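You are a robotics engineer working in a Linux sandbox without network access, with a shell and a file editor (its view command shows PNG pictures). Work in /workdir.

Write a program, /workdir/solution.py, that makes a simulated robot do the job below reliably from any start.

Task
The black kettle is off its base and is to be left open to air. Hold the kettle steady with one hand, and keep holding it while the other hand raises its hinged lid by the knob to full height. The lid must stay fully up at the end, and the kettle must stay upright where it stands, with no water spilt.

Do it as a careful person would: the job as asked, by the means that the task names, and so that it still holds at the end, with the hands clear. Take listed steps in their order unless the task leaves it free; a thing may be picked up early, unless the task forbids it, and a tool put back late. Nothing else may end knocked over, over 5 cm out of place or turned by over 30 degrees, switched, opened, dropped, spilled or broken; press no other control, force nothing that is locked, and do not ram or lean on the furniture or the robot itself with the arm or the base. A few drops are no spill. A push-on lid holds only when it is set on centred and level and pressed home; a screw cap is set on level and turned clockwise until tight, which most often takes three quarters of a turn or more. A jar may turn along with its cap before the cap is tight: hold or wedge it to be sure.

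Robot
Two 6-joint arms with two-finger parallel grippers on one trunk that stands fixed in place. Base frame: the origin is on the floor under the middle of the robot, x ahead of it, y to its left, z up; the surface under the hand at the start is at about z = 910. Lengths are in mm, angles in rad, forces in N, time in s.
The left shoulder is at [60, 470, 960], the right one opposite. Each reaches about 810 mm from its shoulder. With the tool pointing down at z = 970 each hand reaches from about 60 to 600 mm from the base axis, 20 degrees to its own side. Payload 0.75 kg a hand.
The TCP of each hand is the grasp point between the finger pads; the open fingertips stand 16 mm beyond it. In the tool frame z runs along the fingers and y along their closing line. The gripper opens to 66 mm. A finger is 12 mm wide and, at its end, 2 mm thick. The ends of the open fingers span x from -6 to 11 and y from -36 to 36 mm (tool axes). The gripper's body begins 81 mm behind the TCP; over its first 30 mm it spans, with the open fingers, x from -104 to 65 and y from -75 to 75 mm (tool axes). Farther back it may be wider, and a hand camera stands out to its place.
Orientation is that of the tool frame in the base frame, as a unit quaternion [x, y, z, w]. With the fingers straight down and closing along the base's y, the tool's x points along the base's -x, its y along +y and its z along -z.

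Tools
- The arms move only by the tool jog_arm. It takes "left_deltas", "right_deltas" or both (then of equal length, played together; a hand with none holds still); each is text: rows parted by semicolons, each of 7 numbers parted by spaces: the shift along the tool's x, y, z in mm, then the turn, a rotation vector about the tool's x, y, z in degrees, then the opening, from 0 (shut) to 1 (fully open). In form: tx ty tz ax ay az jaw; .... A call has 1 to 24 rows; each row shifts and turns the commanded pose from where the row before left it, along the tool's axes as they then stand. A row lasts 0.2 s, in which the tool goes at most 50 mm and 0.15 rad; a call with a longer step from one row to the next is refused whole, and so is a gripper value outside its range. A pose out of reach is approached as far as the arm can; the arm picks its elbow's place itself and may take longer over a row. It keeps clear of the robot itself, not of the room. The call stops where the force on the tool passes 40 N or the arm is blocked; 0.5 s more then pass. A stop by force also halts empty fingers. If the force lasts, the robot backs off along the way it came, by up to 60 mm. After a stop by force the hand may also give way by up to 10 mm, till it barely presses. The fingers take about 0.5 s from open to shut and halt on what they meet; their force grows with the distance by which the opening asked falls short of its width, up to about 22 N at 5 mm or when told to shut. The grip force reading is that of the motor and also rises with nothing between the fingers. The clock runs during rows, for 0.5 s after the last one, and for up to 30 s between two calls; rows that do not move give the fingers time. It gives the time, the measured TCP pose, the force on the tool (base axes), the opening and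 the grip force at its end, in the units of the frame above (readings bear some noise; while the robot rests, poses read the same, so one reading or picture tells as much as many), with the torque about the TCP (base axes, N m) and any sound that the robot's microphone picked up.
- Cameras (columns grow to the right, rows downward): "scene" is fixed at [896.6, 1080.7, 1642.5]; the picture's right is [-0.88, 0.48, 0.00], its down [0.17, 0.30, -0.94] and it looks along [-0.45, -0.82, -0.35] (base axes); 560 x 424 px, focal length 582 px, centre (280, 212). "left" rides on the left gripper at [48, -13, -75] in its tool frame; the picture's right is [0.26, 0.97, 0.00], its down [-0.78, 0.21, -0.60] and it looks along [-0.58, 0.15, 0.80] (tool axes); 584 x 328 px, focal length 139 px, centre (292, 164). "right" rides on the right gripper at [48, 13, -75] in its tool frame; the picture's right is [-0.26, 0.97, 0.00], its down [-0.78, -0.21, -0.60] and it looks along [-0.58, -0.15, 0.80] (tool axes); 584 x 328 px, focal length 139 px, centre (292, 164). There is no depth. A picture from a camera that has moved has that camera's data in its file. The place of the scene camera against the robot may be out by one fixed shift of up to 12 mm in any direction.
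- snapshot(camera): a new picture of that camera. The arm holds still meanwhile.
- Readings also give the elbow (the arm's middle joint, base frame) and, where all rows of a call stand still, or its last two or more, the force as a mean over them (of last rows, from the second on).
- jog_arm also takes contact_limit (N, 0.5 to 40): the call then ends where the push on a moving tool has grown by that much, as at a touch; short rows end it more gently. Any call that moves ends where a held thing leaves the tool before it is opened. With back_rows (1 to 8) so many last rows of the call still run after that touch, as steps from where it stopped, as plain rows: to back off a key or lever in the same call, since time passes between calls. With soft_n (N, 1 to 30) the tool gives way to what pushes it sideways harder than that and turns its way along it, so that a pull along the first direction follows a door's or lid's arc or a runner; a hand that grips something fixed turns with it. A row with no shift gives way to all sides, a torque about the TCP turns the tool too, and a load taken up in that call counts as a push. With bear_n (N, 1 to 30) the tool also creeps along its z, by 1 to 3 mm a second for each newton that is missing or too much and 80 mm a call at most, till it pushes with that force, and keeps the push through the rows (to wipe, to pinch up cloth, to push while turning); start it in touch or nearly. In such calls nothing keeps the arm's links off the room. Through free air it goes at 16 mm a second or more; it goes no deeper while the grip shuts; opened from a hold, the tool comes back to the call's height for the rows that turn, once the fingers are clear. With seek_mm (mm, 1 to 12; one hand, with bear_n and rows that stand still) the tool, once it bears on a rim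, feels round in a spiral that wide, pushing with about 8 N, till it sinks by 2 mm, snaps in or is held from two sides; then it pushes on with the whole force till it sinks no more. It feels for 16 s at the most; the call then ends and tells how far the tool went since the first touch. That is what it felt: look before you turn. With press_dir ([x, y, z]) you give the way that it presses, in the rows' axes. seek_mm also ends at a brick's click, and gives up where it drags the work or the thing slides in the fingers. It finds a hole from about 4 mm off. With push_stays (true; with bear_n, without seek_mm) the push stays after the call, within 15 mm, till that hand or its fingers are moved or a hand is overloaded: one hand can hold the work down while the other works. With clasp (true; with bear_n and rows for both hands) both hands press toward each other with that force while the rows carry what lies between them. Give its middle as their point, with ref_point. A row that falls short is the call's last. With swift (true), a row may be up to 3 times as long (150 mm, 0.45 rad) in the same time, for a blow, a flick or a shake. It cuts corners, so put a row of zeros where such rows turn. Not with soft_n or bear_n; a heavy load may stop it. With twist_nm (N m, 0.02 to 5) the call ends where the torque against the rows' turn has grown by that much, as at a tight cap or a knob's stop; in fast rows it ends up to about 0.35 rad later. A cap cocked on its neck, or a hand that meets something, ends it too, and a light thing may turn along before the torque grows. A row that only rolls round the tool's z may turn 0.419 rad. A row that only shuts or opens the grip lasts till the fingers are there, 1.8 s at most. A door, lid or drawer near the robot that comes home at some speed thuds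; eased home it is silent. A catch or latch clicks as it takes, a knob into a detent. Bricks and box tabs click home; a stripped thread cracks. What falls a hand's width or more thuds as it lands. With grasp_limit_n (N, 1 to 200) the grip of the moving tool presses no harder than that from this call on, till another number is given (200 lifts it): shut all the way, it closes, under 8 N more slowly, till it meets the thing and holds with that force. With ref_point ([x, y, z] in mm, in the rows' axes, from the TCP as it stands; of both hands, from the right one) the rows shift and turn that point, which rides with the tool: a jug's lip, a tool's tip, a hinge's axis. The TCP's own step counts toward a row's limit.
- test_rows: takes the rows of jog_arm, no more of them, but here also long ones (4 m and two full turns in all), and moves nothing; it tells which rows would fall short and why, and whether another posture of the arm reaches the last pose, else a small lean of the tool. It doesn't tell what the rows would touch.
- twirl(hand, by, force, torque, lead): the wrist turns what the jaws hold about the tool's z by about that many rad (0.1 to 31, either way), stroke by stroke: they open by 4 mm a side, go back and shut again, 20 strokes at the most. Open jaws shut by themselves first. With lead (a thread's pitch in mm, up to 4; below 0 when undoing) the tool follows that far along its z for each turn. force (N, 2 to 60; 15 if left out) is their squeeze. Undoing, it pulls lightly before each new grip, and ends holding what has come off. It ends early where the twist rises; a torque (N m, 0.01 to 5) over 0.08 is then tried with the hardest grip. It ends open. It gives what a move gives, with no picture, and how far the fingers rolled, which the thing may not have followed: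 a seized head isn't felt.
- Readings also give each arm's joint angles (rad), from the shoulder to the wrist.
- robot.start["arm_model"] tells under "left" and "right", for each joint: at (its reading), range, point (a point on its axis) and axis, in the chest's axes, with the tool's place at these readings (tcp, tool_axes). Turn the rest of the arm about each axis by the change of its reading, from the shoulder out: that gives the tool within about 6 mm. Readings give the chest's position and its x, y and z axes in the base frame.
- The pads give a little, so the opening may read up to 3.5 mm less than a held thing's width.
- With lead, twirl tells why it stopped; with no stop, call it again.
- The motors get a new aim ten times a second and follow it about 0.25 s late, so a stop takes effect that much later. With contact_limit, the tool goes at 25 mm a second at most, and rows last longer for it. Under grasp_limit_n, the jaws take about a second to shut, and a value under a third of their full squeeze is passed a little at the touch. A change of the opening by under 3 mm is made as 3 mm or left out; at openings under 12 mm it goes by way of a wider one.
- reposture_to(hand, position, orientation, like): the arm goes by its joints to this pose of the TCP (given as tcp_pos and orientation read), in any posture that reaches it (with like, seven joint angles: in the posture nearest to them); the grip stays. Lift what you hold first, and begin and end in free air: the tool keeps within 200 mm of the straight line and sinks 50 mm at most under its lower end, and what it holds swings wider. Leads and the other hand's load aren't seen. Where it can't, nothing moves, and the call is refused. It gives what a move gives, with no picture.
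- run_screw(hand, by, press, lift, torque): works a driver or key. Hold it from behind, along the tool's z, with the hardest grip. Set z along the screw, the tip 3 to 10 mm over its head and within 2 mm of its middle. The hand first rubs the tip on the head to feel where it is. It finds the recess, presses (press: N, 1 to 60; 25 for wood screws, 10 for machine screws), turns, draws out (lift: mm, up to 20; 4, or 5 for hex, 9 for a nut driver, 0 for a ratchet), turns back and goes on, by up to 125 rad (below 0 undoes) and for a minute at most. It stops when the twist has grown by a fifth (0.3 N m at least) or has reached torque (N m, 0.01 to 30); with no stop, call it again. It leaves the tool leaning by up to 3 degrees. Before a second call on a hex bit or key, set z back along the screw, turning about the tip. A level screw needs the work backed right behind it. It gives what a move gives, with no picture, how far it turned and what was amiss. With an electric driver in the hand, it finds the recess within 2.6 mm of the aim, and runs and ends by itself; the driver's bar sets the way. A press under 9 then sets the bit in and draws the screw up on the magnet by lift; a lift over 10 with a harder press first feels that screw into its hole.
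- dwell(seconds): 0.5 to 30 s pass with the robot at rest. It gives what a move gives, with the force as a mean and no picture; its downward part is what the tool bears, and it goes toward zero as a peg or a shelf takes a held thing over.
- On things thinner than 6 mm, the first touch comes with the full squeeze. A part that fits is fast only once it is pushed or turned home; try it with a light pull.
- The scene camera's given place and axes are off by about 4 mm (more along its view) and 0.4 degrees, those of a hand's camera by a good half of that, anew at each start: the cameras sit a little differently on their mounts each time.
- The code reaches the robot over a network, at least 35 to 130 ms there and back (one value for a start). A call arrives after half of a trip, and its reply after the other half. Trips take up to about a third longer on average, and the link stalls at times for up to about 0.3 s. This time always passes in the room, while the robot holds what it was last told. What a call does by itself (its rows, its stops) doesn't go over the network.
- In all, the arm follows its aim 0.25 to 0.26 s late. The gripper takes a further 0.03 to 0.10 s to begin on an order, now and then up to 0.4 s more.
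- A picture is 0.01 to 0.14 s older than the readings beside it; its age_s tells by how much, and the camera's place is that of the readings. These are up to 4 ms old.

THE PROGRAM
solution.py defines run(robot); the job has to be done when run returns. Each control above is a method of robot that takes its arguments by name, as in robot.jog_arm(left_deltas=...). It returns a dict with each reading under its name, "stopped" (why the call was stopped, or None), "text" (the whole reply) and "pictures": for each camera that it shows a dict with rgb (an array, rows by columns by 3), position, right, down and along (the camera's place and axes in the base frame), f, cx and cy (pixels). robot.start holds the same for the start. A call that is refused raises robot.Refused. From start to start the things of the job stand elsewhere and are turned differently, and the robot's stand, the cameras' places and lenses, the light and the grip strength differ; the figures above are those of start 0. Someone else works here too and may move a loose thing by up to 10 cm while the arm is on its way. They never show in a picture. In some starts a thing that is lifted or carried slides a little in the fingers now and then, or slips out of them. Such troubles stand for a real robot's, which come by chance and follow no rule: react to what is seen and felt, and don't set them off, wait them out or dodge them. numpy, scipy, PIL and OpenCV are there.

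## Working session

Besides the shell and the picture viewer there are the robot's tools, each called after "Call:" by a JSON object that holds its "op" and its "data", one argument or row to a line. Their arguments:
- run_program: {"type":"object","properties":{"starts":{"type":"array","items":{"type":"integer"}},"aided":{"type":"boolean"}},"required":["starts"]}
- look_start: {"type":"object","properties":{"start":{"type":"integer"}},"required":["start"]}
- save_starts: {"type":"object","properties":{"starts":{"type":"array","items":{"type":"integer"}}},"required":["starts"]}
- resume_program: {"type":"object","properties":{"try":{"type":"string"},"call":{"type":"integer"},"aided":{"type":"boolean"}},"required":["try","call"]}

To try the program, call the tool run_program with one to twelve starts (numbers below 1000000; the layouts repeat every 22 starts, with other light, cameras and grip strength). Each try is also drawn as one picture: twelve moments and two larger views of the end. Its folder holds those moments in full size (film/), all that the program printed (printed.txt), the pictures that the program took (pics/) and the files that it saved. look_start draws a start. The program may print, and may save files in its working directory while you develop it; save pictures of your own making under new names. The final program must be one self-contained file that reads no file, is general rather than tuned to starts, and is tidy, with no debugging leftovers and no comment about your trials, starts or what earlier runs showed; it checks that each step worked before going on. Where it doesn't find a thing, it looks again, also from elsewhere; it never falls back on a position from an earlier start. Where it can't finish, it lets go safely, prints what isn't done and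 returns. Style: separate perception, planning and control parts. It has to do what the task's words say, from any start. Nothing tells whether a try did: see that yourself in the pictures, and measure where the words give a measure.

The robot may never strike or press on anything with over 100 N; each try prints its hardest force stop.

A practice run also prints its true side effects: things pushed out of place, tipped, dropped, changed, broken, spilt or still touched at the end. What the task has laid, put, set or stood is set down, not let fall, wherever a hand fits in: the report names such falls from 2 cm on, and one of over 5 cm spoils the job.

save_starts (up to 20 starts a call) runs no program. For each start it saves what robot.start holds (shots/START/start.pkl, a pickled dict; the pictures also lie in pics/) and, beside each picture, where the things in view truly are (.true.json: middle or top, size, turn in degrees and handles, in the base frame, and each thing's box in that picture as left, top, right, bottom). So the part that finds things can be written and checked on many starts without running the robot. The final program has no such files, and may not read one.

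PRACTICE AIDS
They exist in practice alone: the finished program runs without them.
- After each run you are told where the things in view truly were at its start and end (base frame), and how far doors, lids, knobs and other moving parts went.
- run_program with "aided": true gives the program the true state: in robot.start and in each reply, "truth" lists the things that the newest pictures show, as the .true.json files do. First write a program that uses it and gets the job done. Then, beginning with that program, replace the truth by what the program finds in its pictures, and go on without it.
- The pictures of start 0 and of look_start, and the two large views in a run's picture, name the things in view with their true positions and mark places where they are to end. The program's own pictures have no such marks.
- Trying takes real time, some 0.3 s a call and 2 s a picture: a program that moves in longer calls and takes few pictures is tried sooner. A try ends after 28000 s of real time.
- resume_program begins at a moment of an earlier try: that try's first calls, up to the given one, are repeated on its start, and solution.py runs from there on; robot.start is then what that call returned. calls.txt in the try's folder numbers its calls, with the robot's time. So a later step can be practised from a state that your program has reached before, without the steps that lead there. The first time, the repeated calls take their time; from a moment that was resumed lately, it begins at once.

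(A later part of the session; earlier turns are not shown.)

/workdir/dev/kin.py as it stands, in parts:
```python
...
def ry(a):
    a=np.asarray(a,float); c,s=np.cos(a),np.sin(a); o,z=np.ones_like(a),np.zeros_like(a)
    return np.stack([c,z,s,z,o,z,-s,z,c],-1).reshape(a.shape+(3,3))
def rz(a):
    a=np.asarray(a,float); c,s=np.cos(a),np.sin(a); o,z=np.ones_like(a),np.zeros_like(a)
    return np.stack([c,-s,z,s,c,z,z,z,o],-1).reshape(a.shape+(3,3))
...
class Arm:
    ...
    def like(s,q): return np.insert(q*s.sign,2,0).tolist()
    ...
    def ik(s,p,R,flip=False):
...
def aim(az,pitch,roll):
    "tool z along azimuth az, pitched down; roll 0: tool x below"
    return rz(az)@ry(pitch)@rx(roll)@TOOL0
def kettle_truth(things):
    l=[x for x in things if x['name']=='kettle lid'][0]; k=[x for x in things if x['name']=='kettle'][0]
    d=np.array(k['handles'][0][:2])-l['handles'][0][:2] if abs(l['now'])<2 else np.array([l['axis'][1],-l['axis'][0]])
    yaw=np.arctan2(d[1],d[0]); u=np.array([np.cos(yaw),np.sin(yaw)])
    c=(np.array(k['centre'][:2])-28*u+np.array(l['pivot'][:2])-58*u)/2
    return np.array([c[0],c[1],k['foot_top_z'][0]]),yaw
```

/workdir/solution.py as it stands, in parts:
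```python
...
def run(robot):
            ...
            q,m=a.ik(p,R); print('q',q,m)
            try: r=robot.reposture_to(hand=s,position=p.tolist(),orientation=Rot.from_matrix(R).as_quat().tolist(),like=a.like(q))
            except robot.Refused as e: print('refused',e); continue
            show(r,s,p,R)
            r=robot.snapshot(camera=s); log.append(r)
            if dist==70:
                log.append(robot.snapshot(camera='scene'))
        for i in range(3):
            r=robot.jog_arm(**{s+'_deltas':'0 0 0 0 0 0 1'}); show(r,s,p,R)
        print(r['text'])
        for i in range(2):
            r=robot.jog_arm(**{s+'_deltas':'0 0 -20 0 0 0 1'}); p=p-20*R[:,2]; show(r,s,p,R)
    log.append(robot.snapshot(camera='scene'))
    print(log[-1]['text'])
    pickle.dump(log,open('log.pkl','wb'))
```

View /workdir/dev/m.png

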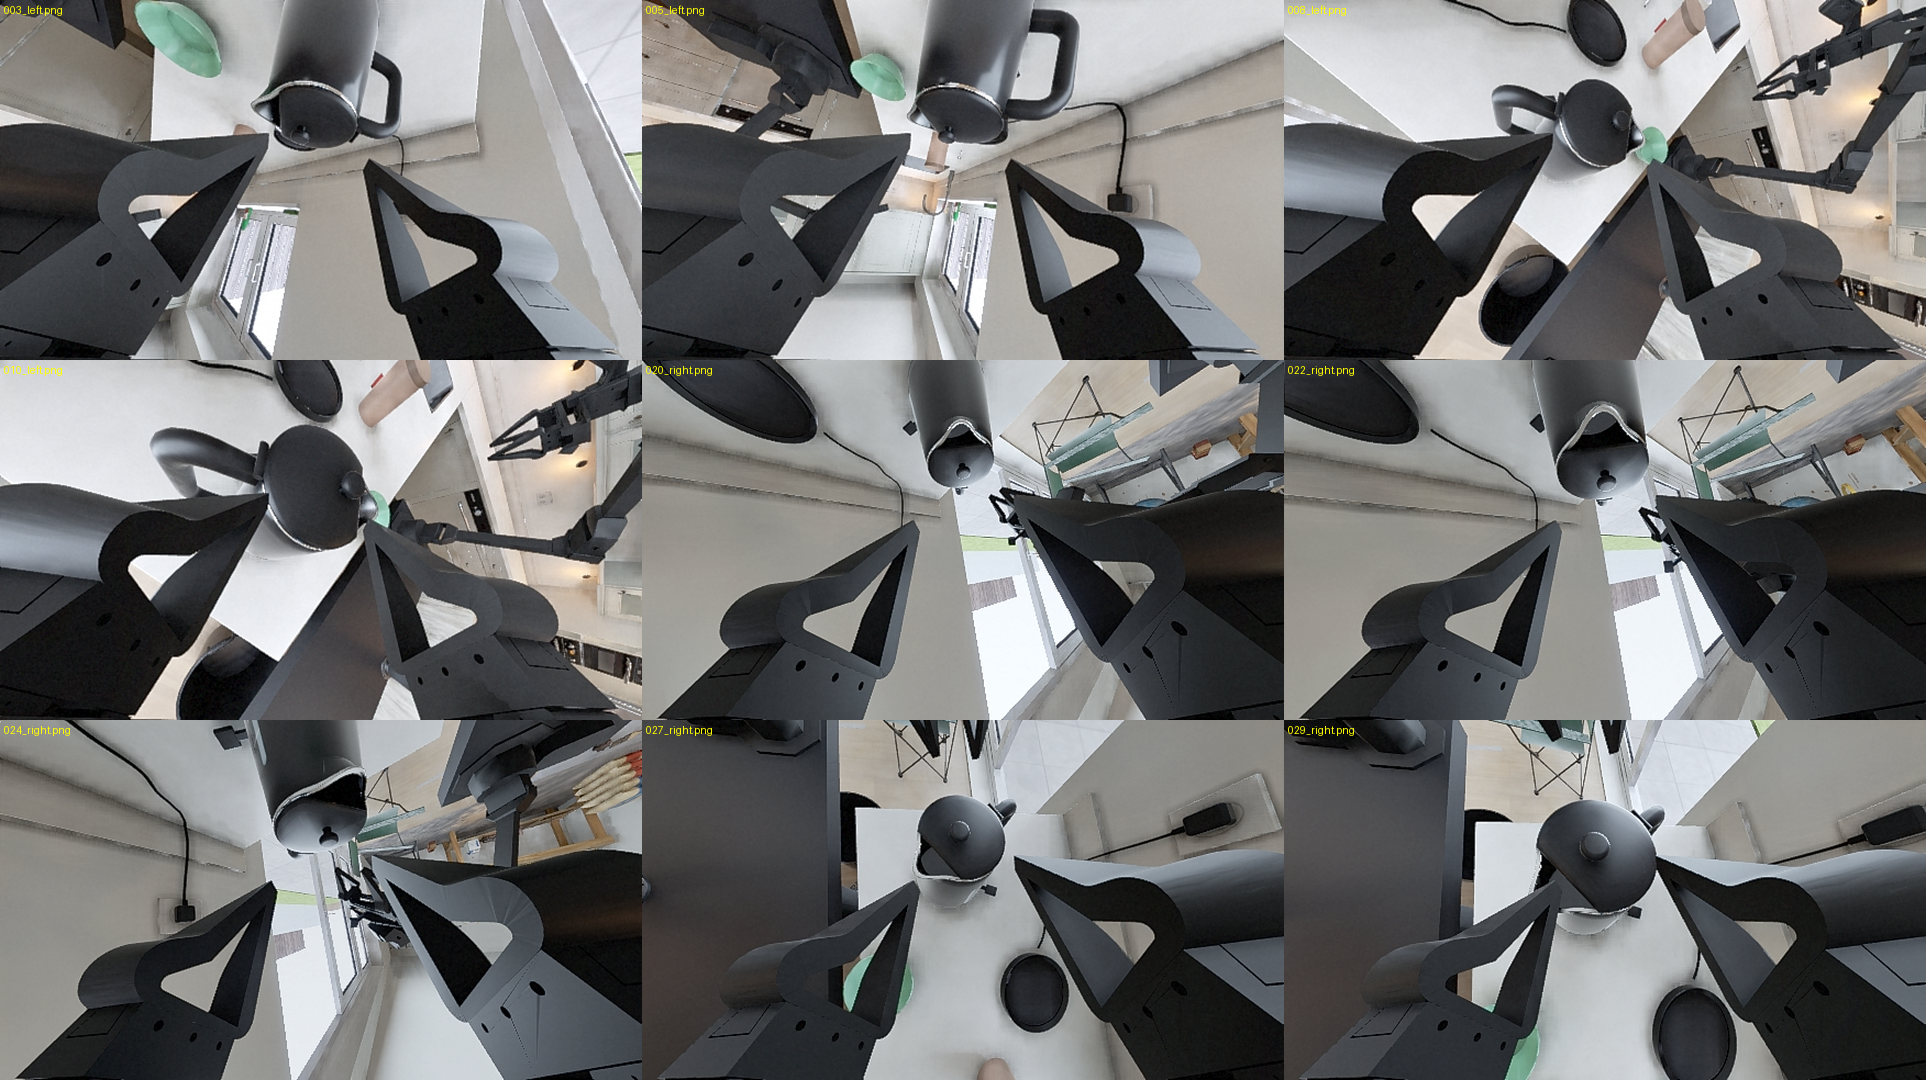

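```bash
cd /workdir; python3 - <<'E'
from PIL import Image
import numpy as np
d='runs/004_start10/pics/'
items=[('010_left.png',(120,40,360,200)),('005_left.png',(200,0,440,160)),('022_right.png',(170,0,410,160)),('029_right.png',(170,50,410,210))]
W=Image.new('RGB',(1920,1280))
for k,(f,b) in enumerate(items):
    i=Image.open(d+f).convert('RGB'); i=Image.fromarray((255*(np.array(i)/255.)**0.55).astype(np.uint8)).crop(b).resize((960,640),Image.BICUBIC)
    W.paste(i,((k%2)*960,(k//2)*640))
W.resize((1500,1000),Image.LANCZOS).save('dev/m.png')
E
```

```text
(no output)
```

View /workdir/dev/m.png

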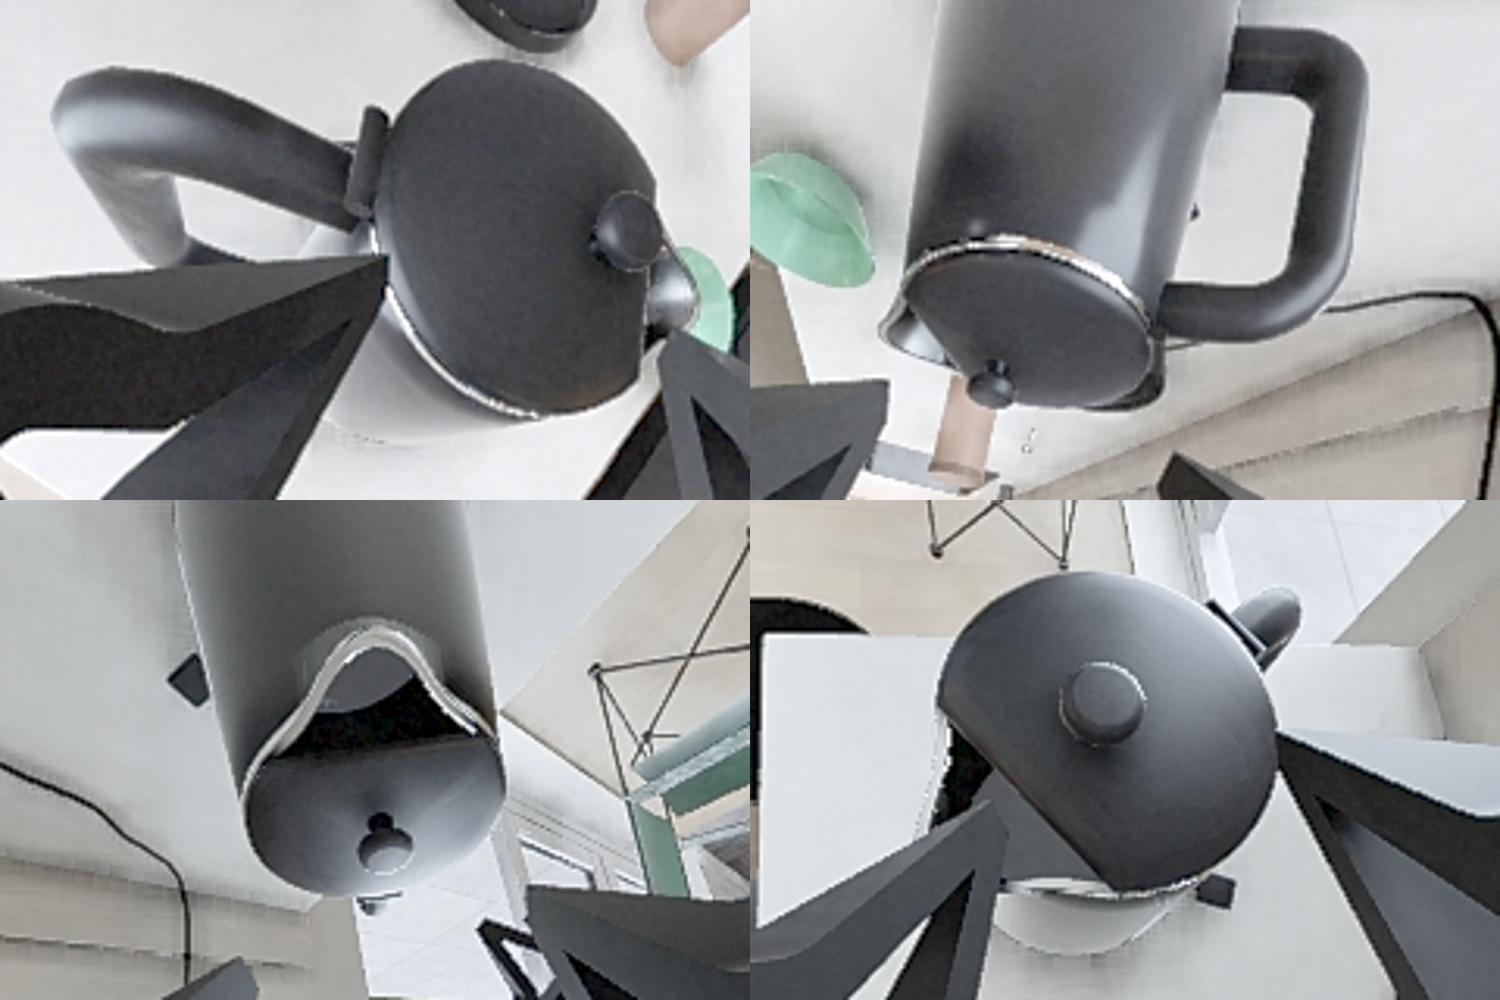

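```bash
cd /workdir; cat > dev/vis0.py <<'E'
import numpy as np, cv2
from scipy.spatial.transform import Rotation as Rot
from kin import *
SH=dict(rb=77.5,rt=58.,rfoot=76.,zrim=194.,rrim=57.5,sp=22.,spw=0.75,spz=0.,rl=56.5,zl=201.,dome=10.,cut=-38.,kr=11.,kz=222.,kh=5.,ku=-16.2,hr=11.,hu=121.6,ht=180.,hb=46.,hc=25.,sr=4.)
PIVOT=np.array([58.,0,199.])
def unit(v): return v/np.maximum(np.linalg.norm(v,axis=-1,keepdims=True),1e-9)
def handle_line(S):
    a=np.linspace(0,np.pi/2,6); c=S['hc']; u=S['hu']
    top=[(x,S['ht'],0,1) for x in np.linspace(66,u-c-6,5)]
    c1=[(u-c+c*np.sin(t),S['ht']-c+c*np.cos(t),np.sin(t),np.cos(t)) for t in a]
    bar=[(u,z,1,0) for z in np.linspace(S['ht']-c-7,S['hb']+c+7,11)]
    c2=[(u-c+c*np.cos(t),S['hb']+c-c*np.sin(t),np.cos(t),-np.sin(t)) for t in a]
    bot=[(x,S['hb'],0,-1) for x in np.linspace(u-c-6,80,2)]
    return np.array(top+c1+bar+c2+bot)
def rings(S):
    R=[]
    ex,ey,ez=np.eye(3)
    sl=(S['rb']-S['rt'])/182
    for z in np.linspace(18,186,22): R.append((0,np.array([0,0,z]),ex,ey,S['rb']-sl*(z-12),np.arctan(sl),0))
    for u,z,nu,nz in handle_line(S): R.append((1,np.array([u,0,z]),np.array([nu,0,nz]),ey,S['hr'],0,0))
    return R
def ring_contour(eye,c,e1,e2,r,tilt):
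    e3=np.cross(e1,e2); d=eye-c
    a,b,h=(d*e1).sum(-1),(d*e2).sum(-1),(d*e3).sum(-1)
    k=(r-np.tan(tilt)*h)/np.hypot(a,b)
    P=[];N=[]
    for g in(1,-1):
        t=np.arctan2(b,a)+g*np.arccos(np.clip(k,-1,1))
        rad=np.cos(t)[:,None]*e1+np.sin(t)[:,None]*e2
        P.append(c+r[:,None]*rad); N.append(np.cos(tilt)[:,None]*rad+np.sin(tilt)[:,None]*e3)
    return np.vstack(P),np.vstack(N),np.tile(abs(k)<1,2)
def ellipsoid_contour(eye,c,rad,n):
    e=(eye-c)/rad; D=np.linalg.norm(e); w=e/D
    a=unit(np.cross(w,[0.01,0.02,1.])); b=np.cross(w,a); t=np.arange(n)*2*np.pi/n
    s=w/D+np.sqrt(max(1-1/D**2,0))*(np.cos(t)[:,None]*a+np.sin(t)[:,None]*b)
    return c+s*rad,unit(s/rad)
def rim_curve(S,t):
    b=np.cos(np.clip((t-np.pi)/S['spw'],-1,1)*np.pi/2)**2
    r=S['rrim']+S['sp']*b**S.get('spp',1.)
    return np.stack([r*np.cos(t),r*np.sin(t),S['zrim']+S['spz']*b],-1)
def solid(P,S,lid=0.):
    u,v,z=P[...,0],P[...,1],P[...,2]
    r=np.hypot(u,v)
    body=np.maximum(r-(S['rb']-(S['rb']-S['rt'])*(z-12)/182),z-S['zrim']-1)
    c=S['hc']; du=u-(S['hu']-c); dz=abs(z-(S['ht']+S['hb'])/2)-((S['ht']-S['hb'])/2-c)
    d2=np.hypot(np.maximum(du,0),np.maximum(dz,0))+np.minimum(np.maximum(du,dz),0)-c
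    han=np.maximum(np.hypot(d2,v)-S['hr'],50-u)
    Q=(P-PIVOT)@ry(lid)+PIVOT; u,v,z=Q[...,0],Q[...,1],Q[...,2]; r=np.hypot(u,v)
    top=S['zl']+S['dome']*np.sqrt(np.clip(1-(r/S['rl'])**2,0,1))
    l=np.max([r-S['rl'],z-top,196-z,S['cut']-u],0)
    k=(np.sqrt(((u-S['ku'])**2+v*v)/S['kr']**2+((z-S['kz'])/S['kh'])**2)-1)*S['kh']
    return np.min([body,han,l,k],0)
def features(eye,S,lid=0.,keep=None):
    "points, across direction, part"
    R=rings(S); part=np.array([r[0] for r in R])
    P,N,ok=ring_contour(eye,*[np.array([r[i] for r in R],float) for i in(1,2,3,4,5)])
    out=[(P,N,np.tile(part,2),ok)]
    def crease(P,T,O,part,ok):
        n=unit(np.cross(T,P-eye)); n*=np.sign((n*O).sum(-1))[:,None]; return (P,n,np.full(len(P),part),ok)
    t=np.arange(48)*2*np.pi/48; rad=np.stack([np.cos(t),np.sin(t),0*t],-1); tan=np.cross([0,0,1],rad)
    P=rad*S['rfoot']+[0,0,1.]; out.append(crease(P,tan,rad-[0,0,1],2,((eye-P)*rad).sum(-1)>0))
    t=np.arange(72)*2*np.pi/72; P=rim_curve(S,t); T=rim_curve(S,t+.01)-P; O=np.cross(T,[0,0,1])
    out.append(crease(P,T,O,3,(((eye-P)*unit(O)).sum(-1)>0.25*np.linalg.norm(eye-P,axis=-1))))
    L=ry(lid); e=(eye-PIVOT)@L+PIVOT
    P,N=ellipsoid_contour(e,np.array([0,0,S['zl']]),np.array([S['rl'],S['rl'],S['dome']]),56)
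    out.append(((P-PIVOT)@L.T+PIVOT,N@L.T,np.full(len(P),4),(P[:,0]>S['cut'])&(P[:,2]>S['zl']-0.5)))
    P,N=ellipsoid_contour(e,np.array([S['ku'],0,S['kz']]),np.array([S['kr'],S['kr'],S['kh']]),16)
    out.append(((P-PIVOT)@L.T+PIVOT,N@L.T,np.full(len(P),5),np.ones(len(P),bool)))
    P,N,part,ok=[np.concatenate(x) for x in zip(*out)]
    if keep is not None: return P[keep],N[keep],part[keep],keep
    ray=unit(eye-P); s=np.array([3,6,10,15,21,28,36,46,58,72,88,106,126,150,175,200])
    ok=ok&(solid(P[:,None]+ray[:,None]*s[:,None],S,lid).min(1)>-1.0)
    behind=solid(P[:,None]+N[:,None]*1.5-ray[:,None]*s[:,None],S,lid).min(1)<0
    ok&=~behind|(part==3)|(part==5)
    return P[ok],N[ok],part[ok],np.flatnonzero(ok)
class View:
    def __init__(s,pic,tcp=None):
        s.p=np.array(pic['position']); s.R=np.array([pic['right'],pic['down'],pic['along']]); s.f=pic['f']; s.c=np.array([pic['cx'],pic['cy']])-0.5
        s.rgb=pic['rgb']; g=pic['rgb'].astype(np.float32).mean(2); s.g=cv2.GaussianBlur(np.sqrt(g/255+0.01),(0,0),0.7)
        s.mask=np.ones(g.shape,np.float32)
    def proj(s,X):
        c=(X-s.p)@s.R.T; return s.c+s.f*c[...,:2]/np.maximum(c[...,2:],1.)
    def at(s,img,uv):
        uv=uv.astype(np.float32); sh=uv.shape[:-1]; uv=uv.reshape(-1,sh[-1],2)
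        return cv2.remap(img,uv,None,cv2.INTER_LINEAR,borderMode=cv2.BORDER_CONSTANT,borderValue=0).reshape(sh)
def moved(K,x):
    R,c=K; m=R@[0,0,150.]+c; D=Rot.from_rotvec(x[:3]).as_matrix()
    return D@R, m+x[3:6]+D@(c-m)
def measure(V,K,S,rng,lid=0.):
    R,c=K; eye=(V.p-c)@R
    P,N,part,idx=features(eye,S,lid)
    X=P@R.T+c; uv=V.proj(X); n=unit(V.proj(X+N@R.T*0.5)-uv)
    k=np.arange(-rng-3,rng+3.01,0.5)
    pts=uv[:,None]+n[:,None]*k[:,None]; tn=n[:,::-1]*[1,-1]
    prof=sum(V.at(V.g,pts+tn[:,None]*o) for o in(-1,0,1))/3
    ok=V.at(V.mask,pts).min(1)>0.99
    d=prof[:,8:-4]-prof[:,4:-8]
    e=np.maximum(d,-0.3*d)
    e[part==5]=np.abs(d[part==5])*2
    ridge=prof[:,6:-6]-np.maximum(prof[:,:-12],prof[:,12:])*0.5-0.25*(prof[:,:-12]+prof[:,12:])
    e[part==3]=np.maximum(ridge[part==3],0)
    k=k[6:-6]
    j=np.argmax(e*np.exp(-0.5*(k/(0.8*rng))**2),1); j=np.clip(j,1,len(k)-2); i=np.arange(len(j))
    a,b,cc=e[i,j-1],e[i,j],e[i,j+1]
    off=k[j]+0.25*np.clip((a-cc)/np.minimum(a-2*b+cc,-1e-6),-1,1)
    w=ok*np.clip(b/0.12,0,1)*(b>0.025)*(b>=a)*(b>=cc)
    return dict(P=P,uv=uv,n=n,off=off,w=w,part=part,idx=idx,ok=ok,eye=eye)
def refine(V,K0,S,info,rngs=(14,10,7,5,3,3,2,2),lid=0.,K=None):
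    K=K or K0
    for rng in rngs:
        m=measure(V,K,S,rng,lid); tgt=m['uv']+m['n']*m['off'][:,None]
        for it in range(4):
            f=lambda x:((V.proj(m['P']@moved(K,x)[0].T+moved(K,x)[1])-tgt)*m['n']).sum(1)
            r=f(np.zeros(6)); J=np.stack([(f(np.eye(6)[i]*1e-4)-r)/1e-4 for i in range(6)],1)
            sg=max(0.25*rng,0.6); w=m['w']/(1+(r/sg)**2)**2/sg**2*0.3
            x0=np.r_[Rot.from_matrix(K[0]@K0[0].T).as_rotvec(),K[0]@[0,0,150.]+K[1]-K0[0]@[0,0,150.]-K0[1]]
            K=moved(K,-np.linalg.solve(J.T@(J*w[:,None])+info,J.T@(w*r)+info@x0))
    return K,measure(V,K,S,2,lid)
def prior(K,pivot,s_rot,s_tr,s_xy,s_yaw):
    m=K[0]@[0,0,150.]+K[1]; d=m-pivot
    G=np.vstack([np.eye(3),np.cross(np.eye(3),d).T])
    C=G@G.T*np.radians(s_rot)**2+np.diag([0,0,np.radians(s_yaw)**2,s_tr**2+s_xy**2,s_tr**2+s_xy**2,s_tr**2])
    return np.linalg.inv(C)
def draw(V,m,sc=4,size=None):
    im=cv2.resize((255*(V.rgb/255.)**0.6*(0.6+0.4*V.mask[...,None])).astype(np.uint8),None,fx=sc,fy=sc,interpolation=cv2.INTER_CUBIC)
    for p,w,o in zip(m['uv'],m['w'],m['off']):
        cv2.circle(im,tuple(((p+0.5)*sc).astype(int)),2,(0,255,0) if w>0 and abs(o)<1 else (255,0,0),-1)
    uv=m['uv'][m['ok']] if m['ok'].any() else m['uv']
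    c=(uv.min(0)+uv.max(0))/2; h=(uv.max(0)-uv.min(0)).max()/2+12
    from PIL import Image
    return Image.fromarray(im).crop(tuple(int(x*sc) for x in(*(c-h),*(c+h)))).resize((size or 480,)*2,Image.LANCZOS)
def sheet(ims,fn,cols=4):
    from PIL import Image
    w,h=ims[0].size; W=Image.new('RGB',(w*cols,h*((len(ims)+cols-1)//cols)))
    for k,i in enumerate(ims): W.paste(i,((k%cols)*w,(k//cols)*h))
    W.save(fn)
E
cat > dev/t2.py <<'E'
import sys; sys.path.insert(0,'/workdir/dev')
from vis0 import *
import pickle,json
np.set_printoptions(precision=1,suppress=True,linewidth=200)
log=pickle.load(open('runs/004_start10/log.pkl','rb'))
c,yaw=kettle_truth(json.load(open('shots/10/pics/000_scene.true.json'))['things'])
K0=(rz(yaw),c); ims=[]
for r in log:
    for cam,p in r.get('pictures',{}).items():
        if cam=='scene': continue
        V=View(p); tcp=np.array(r[cam+'_tcp_pos']); Rt=Rot.from_quat(r[cam+'_orientation']).as_matrix()
        K,m=refine(V,K0,SH,prior(K0,tcp,4,6,0,0),rngs=(20,20,14,14,10,7,5,3,3,2,2))
        D=K0[0]@K[0].T; true_tcp=D@(tcp-K[1])+K0[1]
        rv=np.degrees(Rot.from_matrix(D).as_rotvec())
        print(cam,'rot base',rv,'tool',Rt.T@rv,'tcp err',true_tcp-tcp,'tool',Rt.T@(true_tcp-tcp),np.array(r[cam+'_joint angles']))
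        ims.append(draw(V,m,size=400))
sheet(ims,'dev/m.png',5)
E
python3 dev/t2.py
```

```text
Traceback (most recent call last):
  File "/workdir/dev/t2.py", line 11, in <module>
    V=View(p); tcp=np.array(r[cam+'_tcp_pos']); Rt=Rot.from_quat(r[cam+'_orientation']).as_matrix()
                            ~^^^^^^^^^^^^^^^^
KeyError: 'left_tcp_pos'
```

View /workdir/dev/m.png

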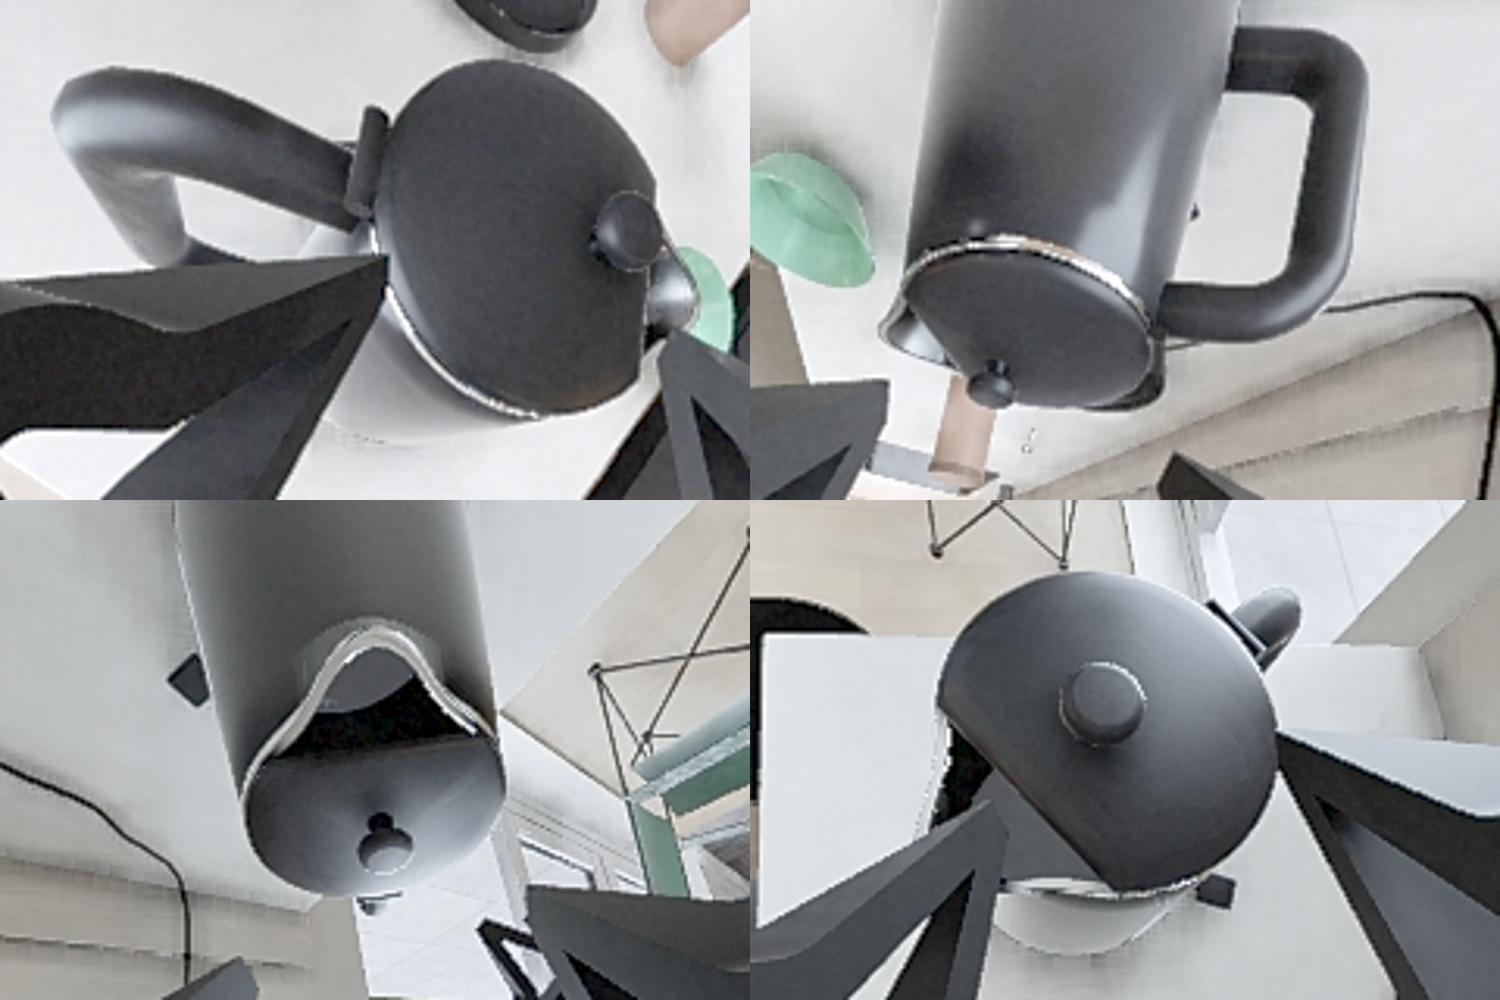

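```bash
cd /workdir; cat > dev/t3.py <<'E'
import sys; sys.path.insert(0,'/workdir/dev')
from vis0 import *
import pickle,json
from PIL import Image
log=pickle.load(open('runs/004_start10/log.pkl','rb'))
SEC=[(16,-6,6,3),(-20,-10,10,14),(-45,-14,14,30),(-60,-16,16,38),(-81,-18,18,42)]
ims=[]
def overlay(V,tcp,Rt,sc,boxes):
    im=cv2.resize((255*(V.rgb/255.)**0.5).astype(np.uint8),None,fx=sc,fy=sc,interpolation=cv2.INTER_CUBIC)
    def poly(P,col):
        uv=V.proj(np.array(P,float)@Rt.T+tcp); cv2.polylines(im,[((uv+.5)*sc).astype(np.int32)],True,col,1)
    for g in(1,-1):
        for z,x0,x1,t in SEC: poly([(x0,g*33,z),(x1,g*33,z),(x1,g*(33+t),z),(x0,g*(33+t),z)],(255,0,0))
    for x0,x1,y0,y1,z0,z1 in boxes:
        for z in(z0,z1): poly([(x0,y0,z),(x1,y0,z),(x1,y1,z),(x0,y1,z)],(0,255,0))
    return Image.fromarray(im)
for i,r in enumerate(log):
    if 'left_tcp_pos' in r: last=r
    for cam,p in r.get('pictures',{}).items():
        if cam=='scene': continue
        tcp=np.array(last[cam+'_tcp_pos']); Rt=Rot.from_quat(last[cam+'_orientation']).as_matrix()
        ims.append(overlay(View(p),tcp,Rt,1.6,[]))
ims=[ims[0],ims[5]]
for s,side,box in((8,'right',(0,110,180,360)),(5,'right',(0,110,220,410)),(23,'left',(290,90,520,400)),(12,'right',(0,110,230,410))):
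    st=pickle.load(open(f'shots/{s}/start.pkl','rb'))
    tcp=np.array(st[side+'_tcp_pos']); Rt=Rot.from_quat(st[side+'_orientation']).as_matrix()
    im=overlay(View(st['pictures']['scene']),tcp,Rt,2,[(-20,20,-62,62,-100,-81),(-104,-50,-22,22,-125,-85),(-28,28,-30,30,-230,-130)])
    ims.append(im.crop([2*b for b in box]))
W=Image.new('RGB',(1870,1150)); W.paste(ims[0],(0,0)); W.paste(ims[1],(935,0))
for k in range(4): W.paste(ims[2+k],(k*465,526))
W.save('dev/m.png')
E
python3 dev/t3.py
```

```text
(no output)
```

View /workdir/dev/m.png

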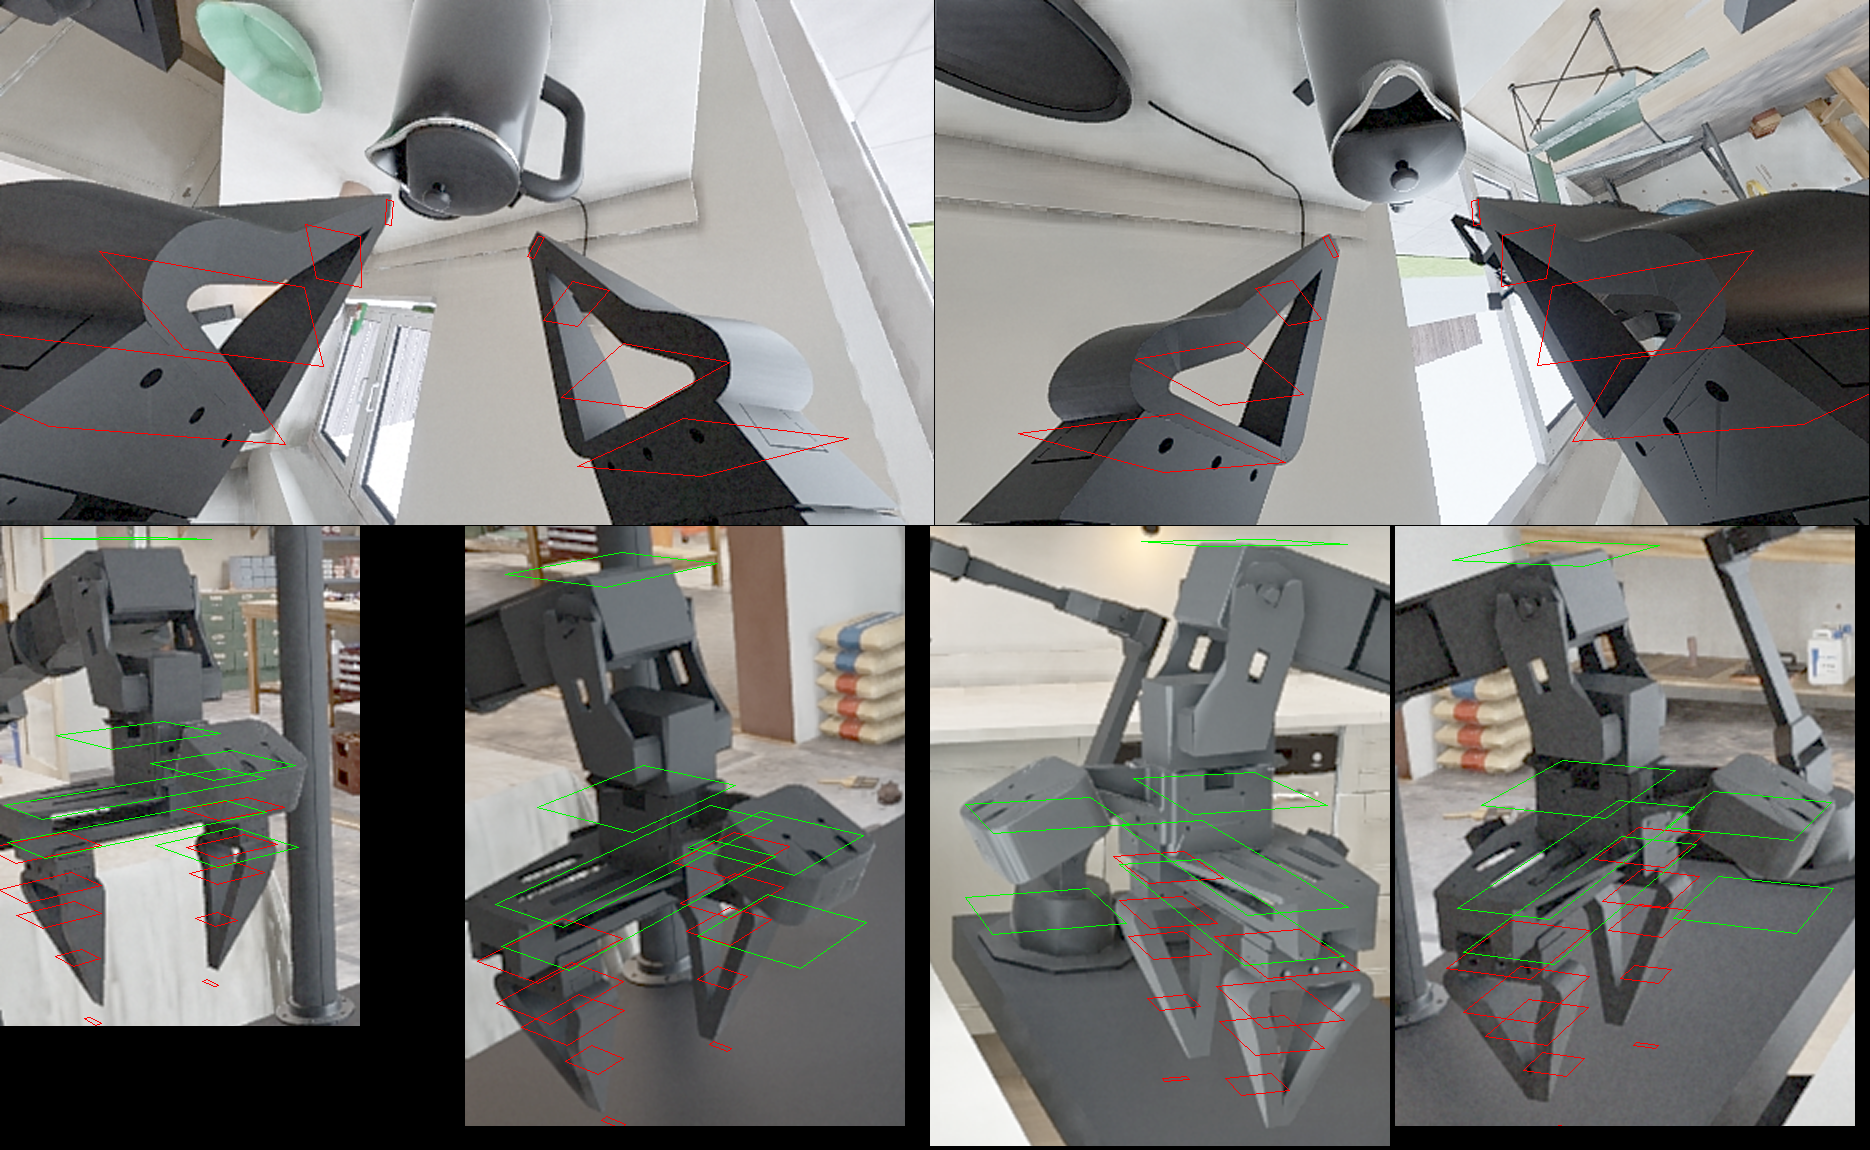

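```bash
cd /workdir; cat > dev/t4.py <<'E'
import sys; sys.path.insert(0,'/workdir/dev')
from vis0 import *
import pickle
st=pickle.load(open('shots/10/start.pkl','rb'))
V=View(st['pictures']['left']); tcp=np.array(st['left_tcp_pos']); Rt=Rot.from_quat(st['left_orientation']).as_matrix()
o=Rt.T@(V.p-tcp); print(o, V.R@Rt)
def ray(u,v): return Rt.T@V.R.T@np.r_[(np.array([u,v])/1.6-0.5-V.c)/V.f,1]
M=np.diag([1,-1,1])
for n,a,b in [('tip',(538,232),(388,195)),('base in',(578,455),(268,432)),('bulge',(730,365),(145,285)),('concave',(635,305),(290,232)),('hole tip',(548,268),(372,228)),('screw',(697,436),(151,378)),('screw2',(611,467),(226,440))]:
    d1,d2=ray(*a),M@ray(*b); t=np.linalg.lstsq(np.c_[d1,-d2],M@o-o,rcond=None)[0]
    print(n,(o+t[0]*d1).round(1),(M@o+t[1]*d2).round(1))
E
python3 dev/t4.py
```

```text
[ 46.82284335 -12.64251813 -74.49528895] [[ 2.57127678e-01  9.66289476e-01  7.03893557e-04]
 [-7.75825391e-01  2.06868545e-01 -5.96080245e-01]
 [-5.76126004e-01  1.52857380e-01  8.02953865e-01]]
tip [-1.3 41.  35.3] [-1.4 41.  35.3]
base in [-30.1  43.2 -54.9] [-30.2  43.2 -55.4]
bulge [ 20.6  45.2 -52.6] [ 19.4  45.4 -54.7]
concave [ 14.7  43.3 -32.7] [ 14.8  43.3 -32.6]
hole tip [-3.8 38.7  5. ] [-3.6 38.7  5.1]
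screw [  5.   47.3 -59.1] [  5.   47.3 -59.2]
screw2 [-22.3  46.9 -58.9] [-22.3  46.9 -59.2]
```

```bash
cd /workdir; cat > dev/exp2.py <<'E'
import sys,os; sys.path.insert(0,'/workdir/dev')
from kin import *
import pickle
np.set_printoptions(precision=2,suppress=True,linewidth=200)
def pose(r,s): return np.array(r[s+'_tcp_pos']),Rot.from_quat(r[s+'_orientation']).as_matrix()
def run(robot):
    st=robot.start
    A={s:Arm(st,s) for s in('left','right')}
    log=[]
    def go(s,p,R):
        q,m=A[s].ik(np.array(p,float),R)
        r=robot.reposture_to(hand=s,position=list(map(float,p)),orientation=Rot.from_matrix(R).as_quat().tolist(),like=A[s].like(q)); log.append(r)
    def snap(c): log.append(robot.snapshot(camera=c))
    d=np.radians
    go('left',[330,60,1200],aim(0,d(90),0))
    go('right',[330,-60,1240],aim(d(90),d(10),0)); snap('right')
    for j in (0.4,0):
        log.append(robot.jog_arm(left_deltas=f'0 0 0 0 0 0 {j}',right_deltas=f'0 0 0 0 0 0 {j}')); snap('right'); snap('left')
    log.append(robot.jog_arm(left_deltas='0 0 0 0 0 0 1',right_deltas='0 0 0 0 0 0 1'))
    go('left',[330,90,1200],aim(d(-90),d(90),0)); snap('right')
    log.append(robot.jog_arm(left_deltas='0 0 0 0 0 0 0',right_deltas='0 0 0 0 0 0 1')); snap('right'); snap('scene')
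    # command base test
    for k in range(3):
        r=robot.jog_arm(left_deltas='0 0 0 0 0 0 0;0 0 0 0 0 0 0'); print(pose(r,'left')[0],r['left_wrist_force'])
    for dz in (-2,-2,-2,-2,-2,2,2,2,2,2,-10,10):
        r=robot.jog_arm(left_deltas=f'0 0 {dz} 0 0 0 0'); print(dz,pose(r,'left')[0],r['left_wrist_force'],r['time'],list(r['pictures']))
    for dx in (-2,-2,-2,-2,-2,2,2,2,2,2,-10,10):
        r=robot.jog_arm(left_deltas=f'{dx} 0 0 0 0 0 0'); print(dx,pose(r,'left')[0],r['left_wrist_force'])
    for t in (1,2,5):
        r=robot.dwell(seconds=t); print('dwell',pose(r,'left')[0],r['left_wrist_force'])
    print(robot.test_rows(left_deltas='0 0 -400 0 0 0 0')['text'])
    pickle.dump(log,open('log.pkl','wb'))
E
cp dev/exp2.py solution.py
```

```text
(no output)
```

Call:
{"op": "run_program", "data": {
  "starts": [9],
  "aided": true
}}

```text
start 9: the program crashed; ended at 0 s after 1 calls; force stops 0; side effects: none; picture: runs/005_start9/film.png
truly, at the start (base frame, mm): kettle middle [535.0, 99.0, 1008.0], turned 30.0 degrees; kettle lid middle [511.0, 85.0, 1109.0], turned to -0.0 degrees (shut 0.0, open 82.0); sugar canister lid middle [600.0, -460.0, 1065.0], turned -90.0 degrees; sugar canister middle [600.0, -460.0, 990.0], turned -90.0 degrees
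truly, at the end (base frame, mm): kettle middle [535.0, 99.0, 1008.0], turned 30.0 degrees; kettle lid middle [511.0, 85.0, 1109.0], turned to -0.0 degrees (shut 0.0, open 82.0); sugar canister lid middle [600.0, -460.0, 1065.0], turned -90.0 degrees; sugar canister middle [600.0, -460.0, 990.0], turned -90.0 degrees
truly, parts that move: kettle lid turns from 0 (shut) to 82 (open) degrees: -0 at the start, -0 to -0 on the way, -0 at the end
Traceback (most recent call last):
  File "solution.py", line 15, in run
    go('left',[330,60,1200],aim(0,d(90),0))
    ~~^^^^^^^^^^^^^^^^^^^^^^^^^^^^^^^^^^^^^
  File "solution.py", line 12, in go
    r=robot.reposture_to(hand=s,position=list(map(float,p)),orientation=Rot.from_matrix(R).as_quat().tolist(),like=A[s].like(q)); log.append(r)
Refused: it found no way there; nothing moved
```

```bash
cd /workdir; sed -i "s/go('left',\[330,60,1200\]/go('left',[230,130,1130]/; s/go('right',\[330,-60,1240\]/go('right',[230,20,1190]/; s/go('left',\[330,90,1200\]/go('left',[230,150,1130]/" dev/exp2.py; cp dev/exp2.py solution.py
```

```text
(no output)
```

Call:
{"op": "run_program", "data": {
  "starts": [9],
  "aided": true
}}

```text
start 9: the program ran to its end; ended at 43 s after 46 calls; force stops 0; side effects: none; picture: runs/006_start9/film.png
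truly, at the start (base frame, mm): kettle middle [535.0, 99.0, 1008.0], turned 30.0 degrees; kettle lid middle [511.0, 85.0, 1109.0], turned to -0.0 degrees (shut 0.0, open 82.0); sugar canister lid middle [600.0, -460.0, 1065.0], turned -90.0 degrees; sugar canister middle [600.0, -460.0, 990.0], turned -90.0 degrees
truly, at the end (base frame, mm): kettle middle [535.0, 99.0, 1008.0], turned 30.0 degrees; kettle lid middle [511.0, 85.0, 1109.0], turned to -0.0 degrees (shut 0.0, open 82.0); kettle switch middle [604.0, 27.0, 932.0], turned to -0.0 degrees (shut 0.0, open 14.0)
truly, parts that move: kettle lid turns from 0 (shut) to 82 (open) degrees: -0 at the start, -0 to -0 on the way, -0 at the end; kettle switch turns from 0 (shut) to 14 (open) degrees: -0 at the start, -0 to -0 on the way, -0 at the end
[ 232.5  145.7 1117.6] [6.6, -12.2, 7.5]
[ 232.4  145.8 1117.6] [6.1, -11.8, 6.9]
[ 232.4  145.9 1117.6] [7.1, -12.2, 7.0]
-2 [ 232.3  146.4 1117.9] [2.0, -2.6, -4.7] 15.0 []
-2 [ 231.8  147.1 1120.3] [-1.5, 2.2, -9.2] 15.8 []
-2 [ 232.2  147.4 1123. ] [-3.1, 3.5, -9.0] 16.6 []
-2 [ 231.9  148.1 1125.2] [-2.3, 3.7, -10.2] 17.4 []
-2 [ 232.   148.2 1128.6] [-3.6, 5.1, -10.6] 18.2 []
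2 [ 231.9  148.2 1129. ] [1.8, -1.0, -0.7] 19.0 []
2 [ 232.3  147.3 1128.1] [7.6, -12.8, 9.4] 19.7 []
2 [ 232.2  147.2 1124.7] [8.4, -13.7, 10.1] 20.5 []
2 [ 232.6  146.5 1123. ] [7.4, -12.5, 9.7] 21.3 []
2 [ 232.8  146.2 1120.9] [6.6, -13.8, 9.9] 22.1 []
-10 [ 231.5  148.4 1128.2] [-3.5, 5.0, -10.4] 22.8 []
10 [ 232.7  146.5 1120.5] [7.4, -14.0, 10.8] 23.6 []
-2 [ 232.7  146.4 1120.2] [1.3, -1.3, -0.5]
-2 [ 231.9  146.1 1120.3] [-3.4, 8.1, -9.9]
-2 [ 231.8  144.8 1122.6] [-5.1, 10.8, -10.6]
-2 [ 231.5  143.9 1124.3] [-8.1, 13.2, -11.0]
-2 [ 231.5  141.1 1125.7] [-6.9, 14.1, -12.3]
2 [ 231.4  140.6 1125.7] [-1.5, 2.4, -0.8]
2 [ 231.   141.6 1123.1] [4.5, -9.9, 8.6]
2 [ 231.5  142.5 1121.4] [5.6, -13.5, 8.5]
2 [ 231.9  143.6 1120.1] [6.8, -14.1, 10.3]
2 [ 232.2  144.9 1118.1] [8.4, -16.4, 9.2]
-10 [ 230.9  141.9 1123.3] [-6.8, 13.7, -11.6]
10 [ 231.6  144.7 1117.8] [7.6, -16.5, 9.4]
dwell [ 231.5  145.2 1117.6] [6.4, -15.4, 8.6]
dwell [ 231.2  145.6 1117.3] [6.5, -14.0, 6.6]
dwell [ 231.2  146.  1117.8] [5.6, -10.4, 4.3]
left hand would fall short: row 1 (row 1: joint 5 at its end (1 is at the shoulder); short by 312.0 mm and 0.0 rad; no clear posture reaches the last pose from here)
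```

```bash
cd /workdir; cat > dev/t3.py <<'E'
import sys; sys.path.insert(0,'/workdir/dev')
from vis0 import *
import pickle,json
from PIL import Image
log=pickle.load(open('runs/006_start9/log.pkl','rb'))
SEC=[(16,-6,6,3),(-20,-16,16,14),(-55,-26,26,28),(-81,-20,20,42)]
BOX=[(-28,28,-75,75,-111,-81),(-104,-50,-25,25,-140,-90),(-28,28,-30,30,-230,-130)]
ims=[]
def overlay(V,poses,sc):
    im=cv2.resize((255*(V.rgb/255.)**0.5).astype(np.uint8),None,fx=sc,fy=sc,interpolation=cv2.INTER_CUBIC)
    for tcp,Rt,w,own in poses:
        def poly(P,col):
            uv=V.proj(np.array(P,float)@Rt.T+tcp); cv2.polylines(im,[((uv+.5)*sc).astype(np.int32)],True,col,1)
        for g in(1,-1):
            for z,x0,x1,t in SEC[:3 if own else 4]: poly([(x0,g*w,z),(x1,g*w,z),(x1,g*(w+t),z),(x0,g*(w+t),z)],(255,255,0) if own else (255,0,0))
        if not own:
          for x0,x1,y0,y1,z0,z1 in BOX:
            for z in(z0,z1): poly([(x0,y0,z),(x1,y0,z),(x1,y1,z),(x0,y1,z)],(0,255,0))
    return Image.fromarray(im)
for i,r in enumerate(log):
    if 'left_tcp_pos' in r: last=r
    for cam,p in r.get('pictures',{}).items():
        if cam=='scene': continue
        poses=[(np.array(last[s+'_tcp_pos']),Rot.from_quat(last[s+'_orientation']).as_matrix(),last[s+'_gripper_width']/2,s==cam) for s in('left','right') if cam=='right' or s==cam]
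        ims.append(overlay(View(p),poses,1.6)); print(last['left_gripper_width'])
sheet([ims[k] for k in(0,1,3,4,5,6)],'dev/m.png',2)
E
python3 dev/t3.py
```

```text
65.9
25.9
25.9
0.0
0.0
65.9
0.0
```

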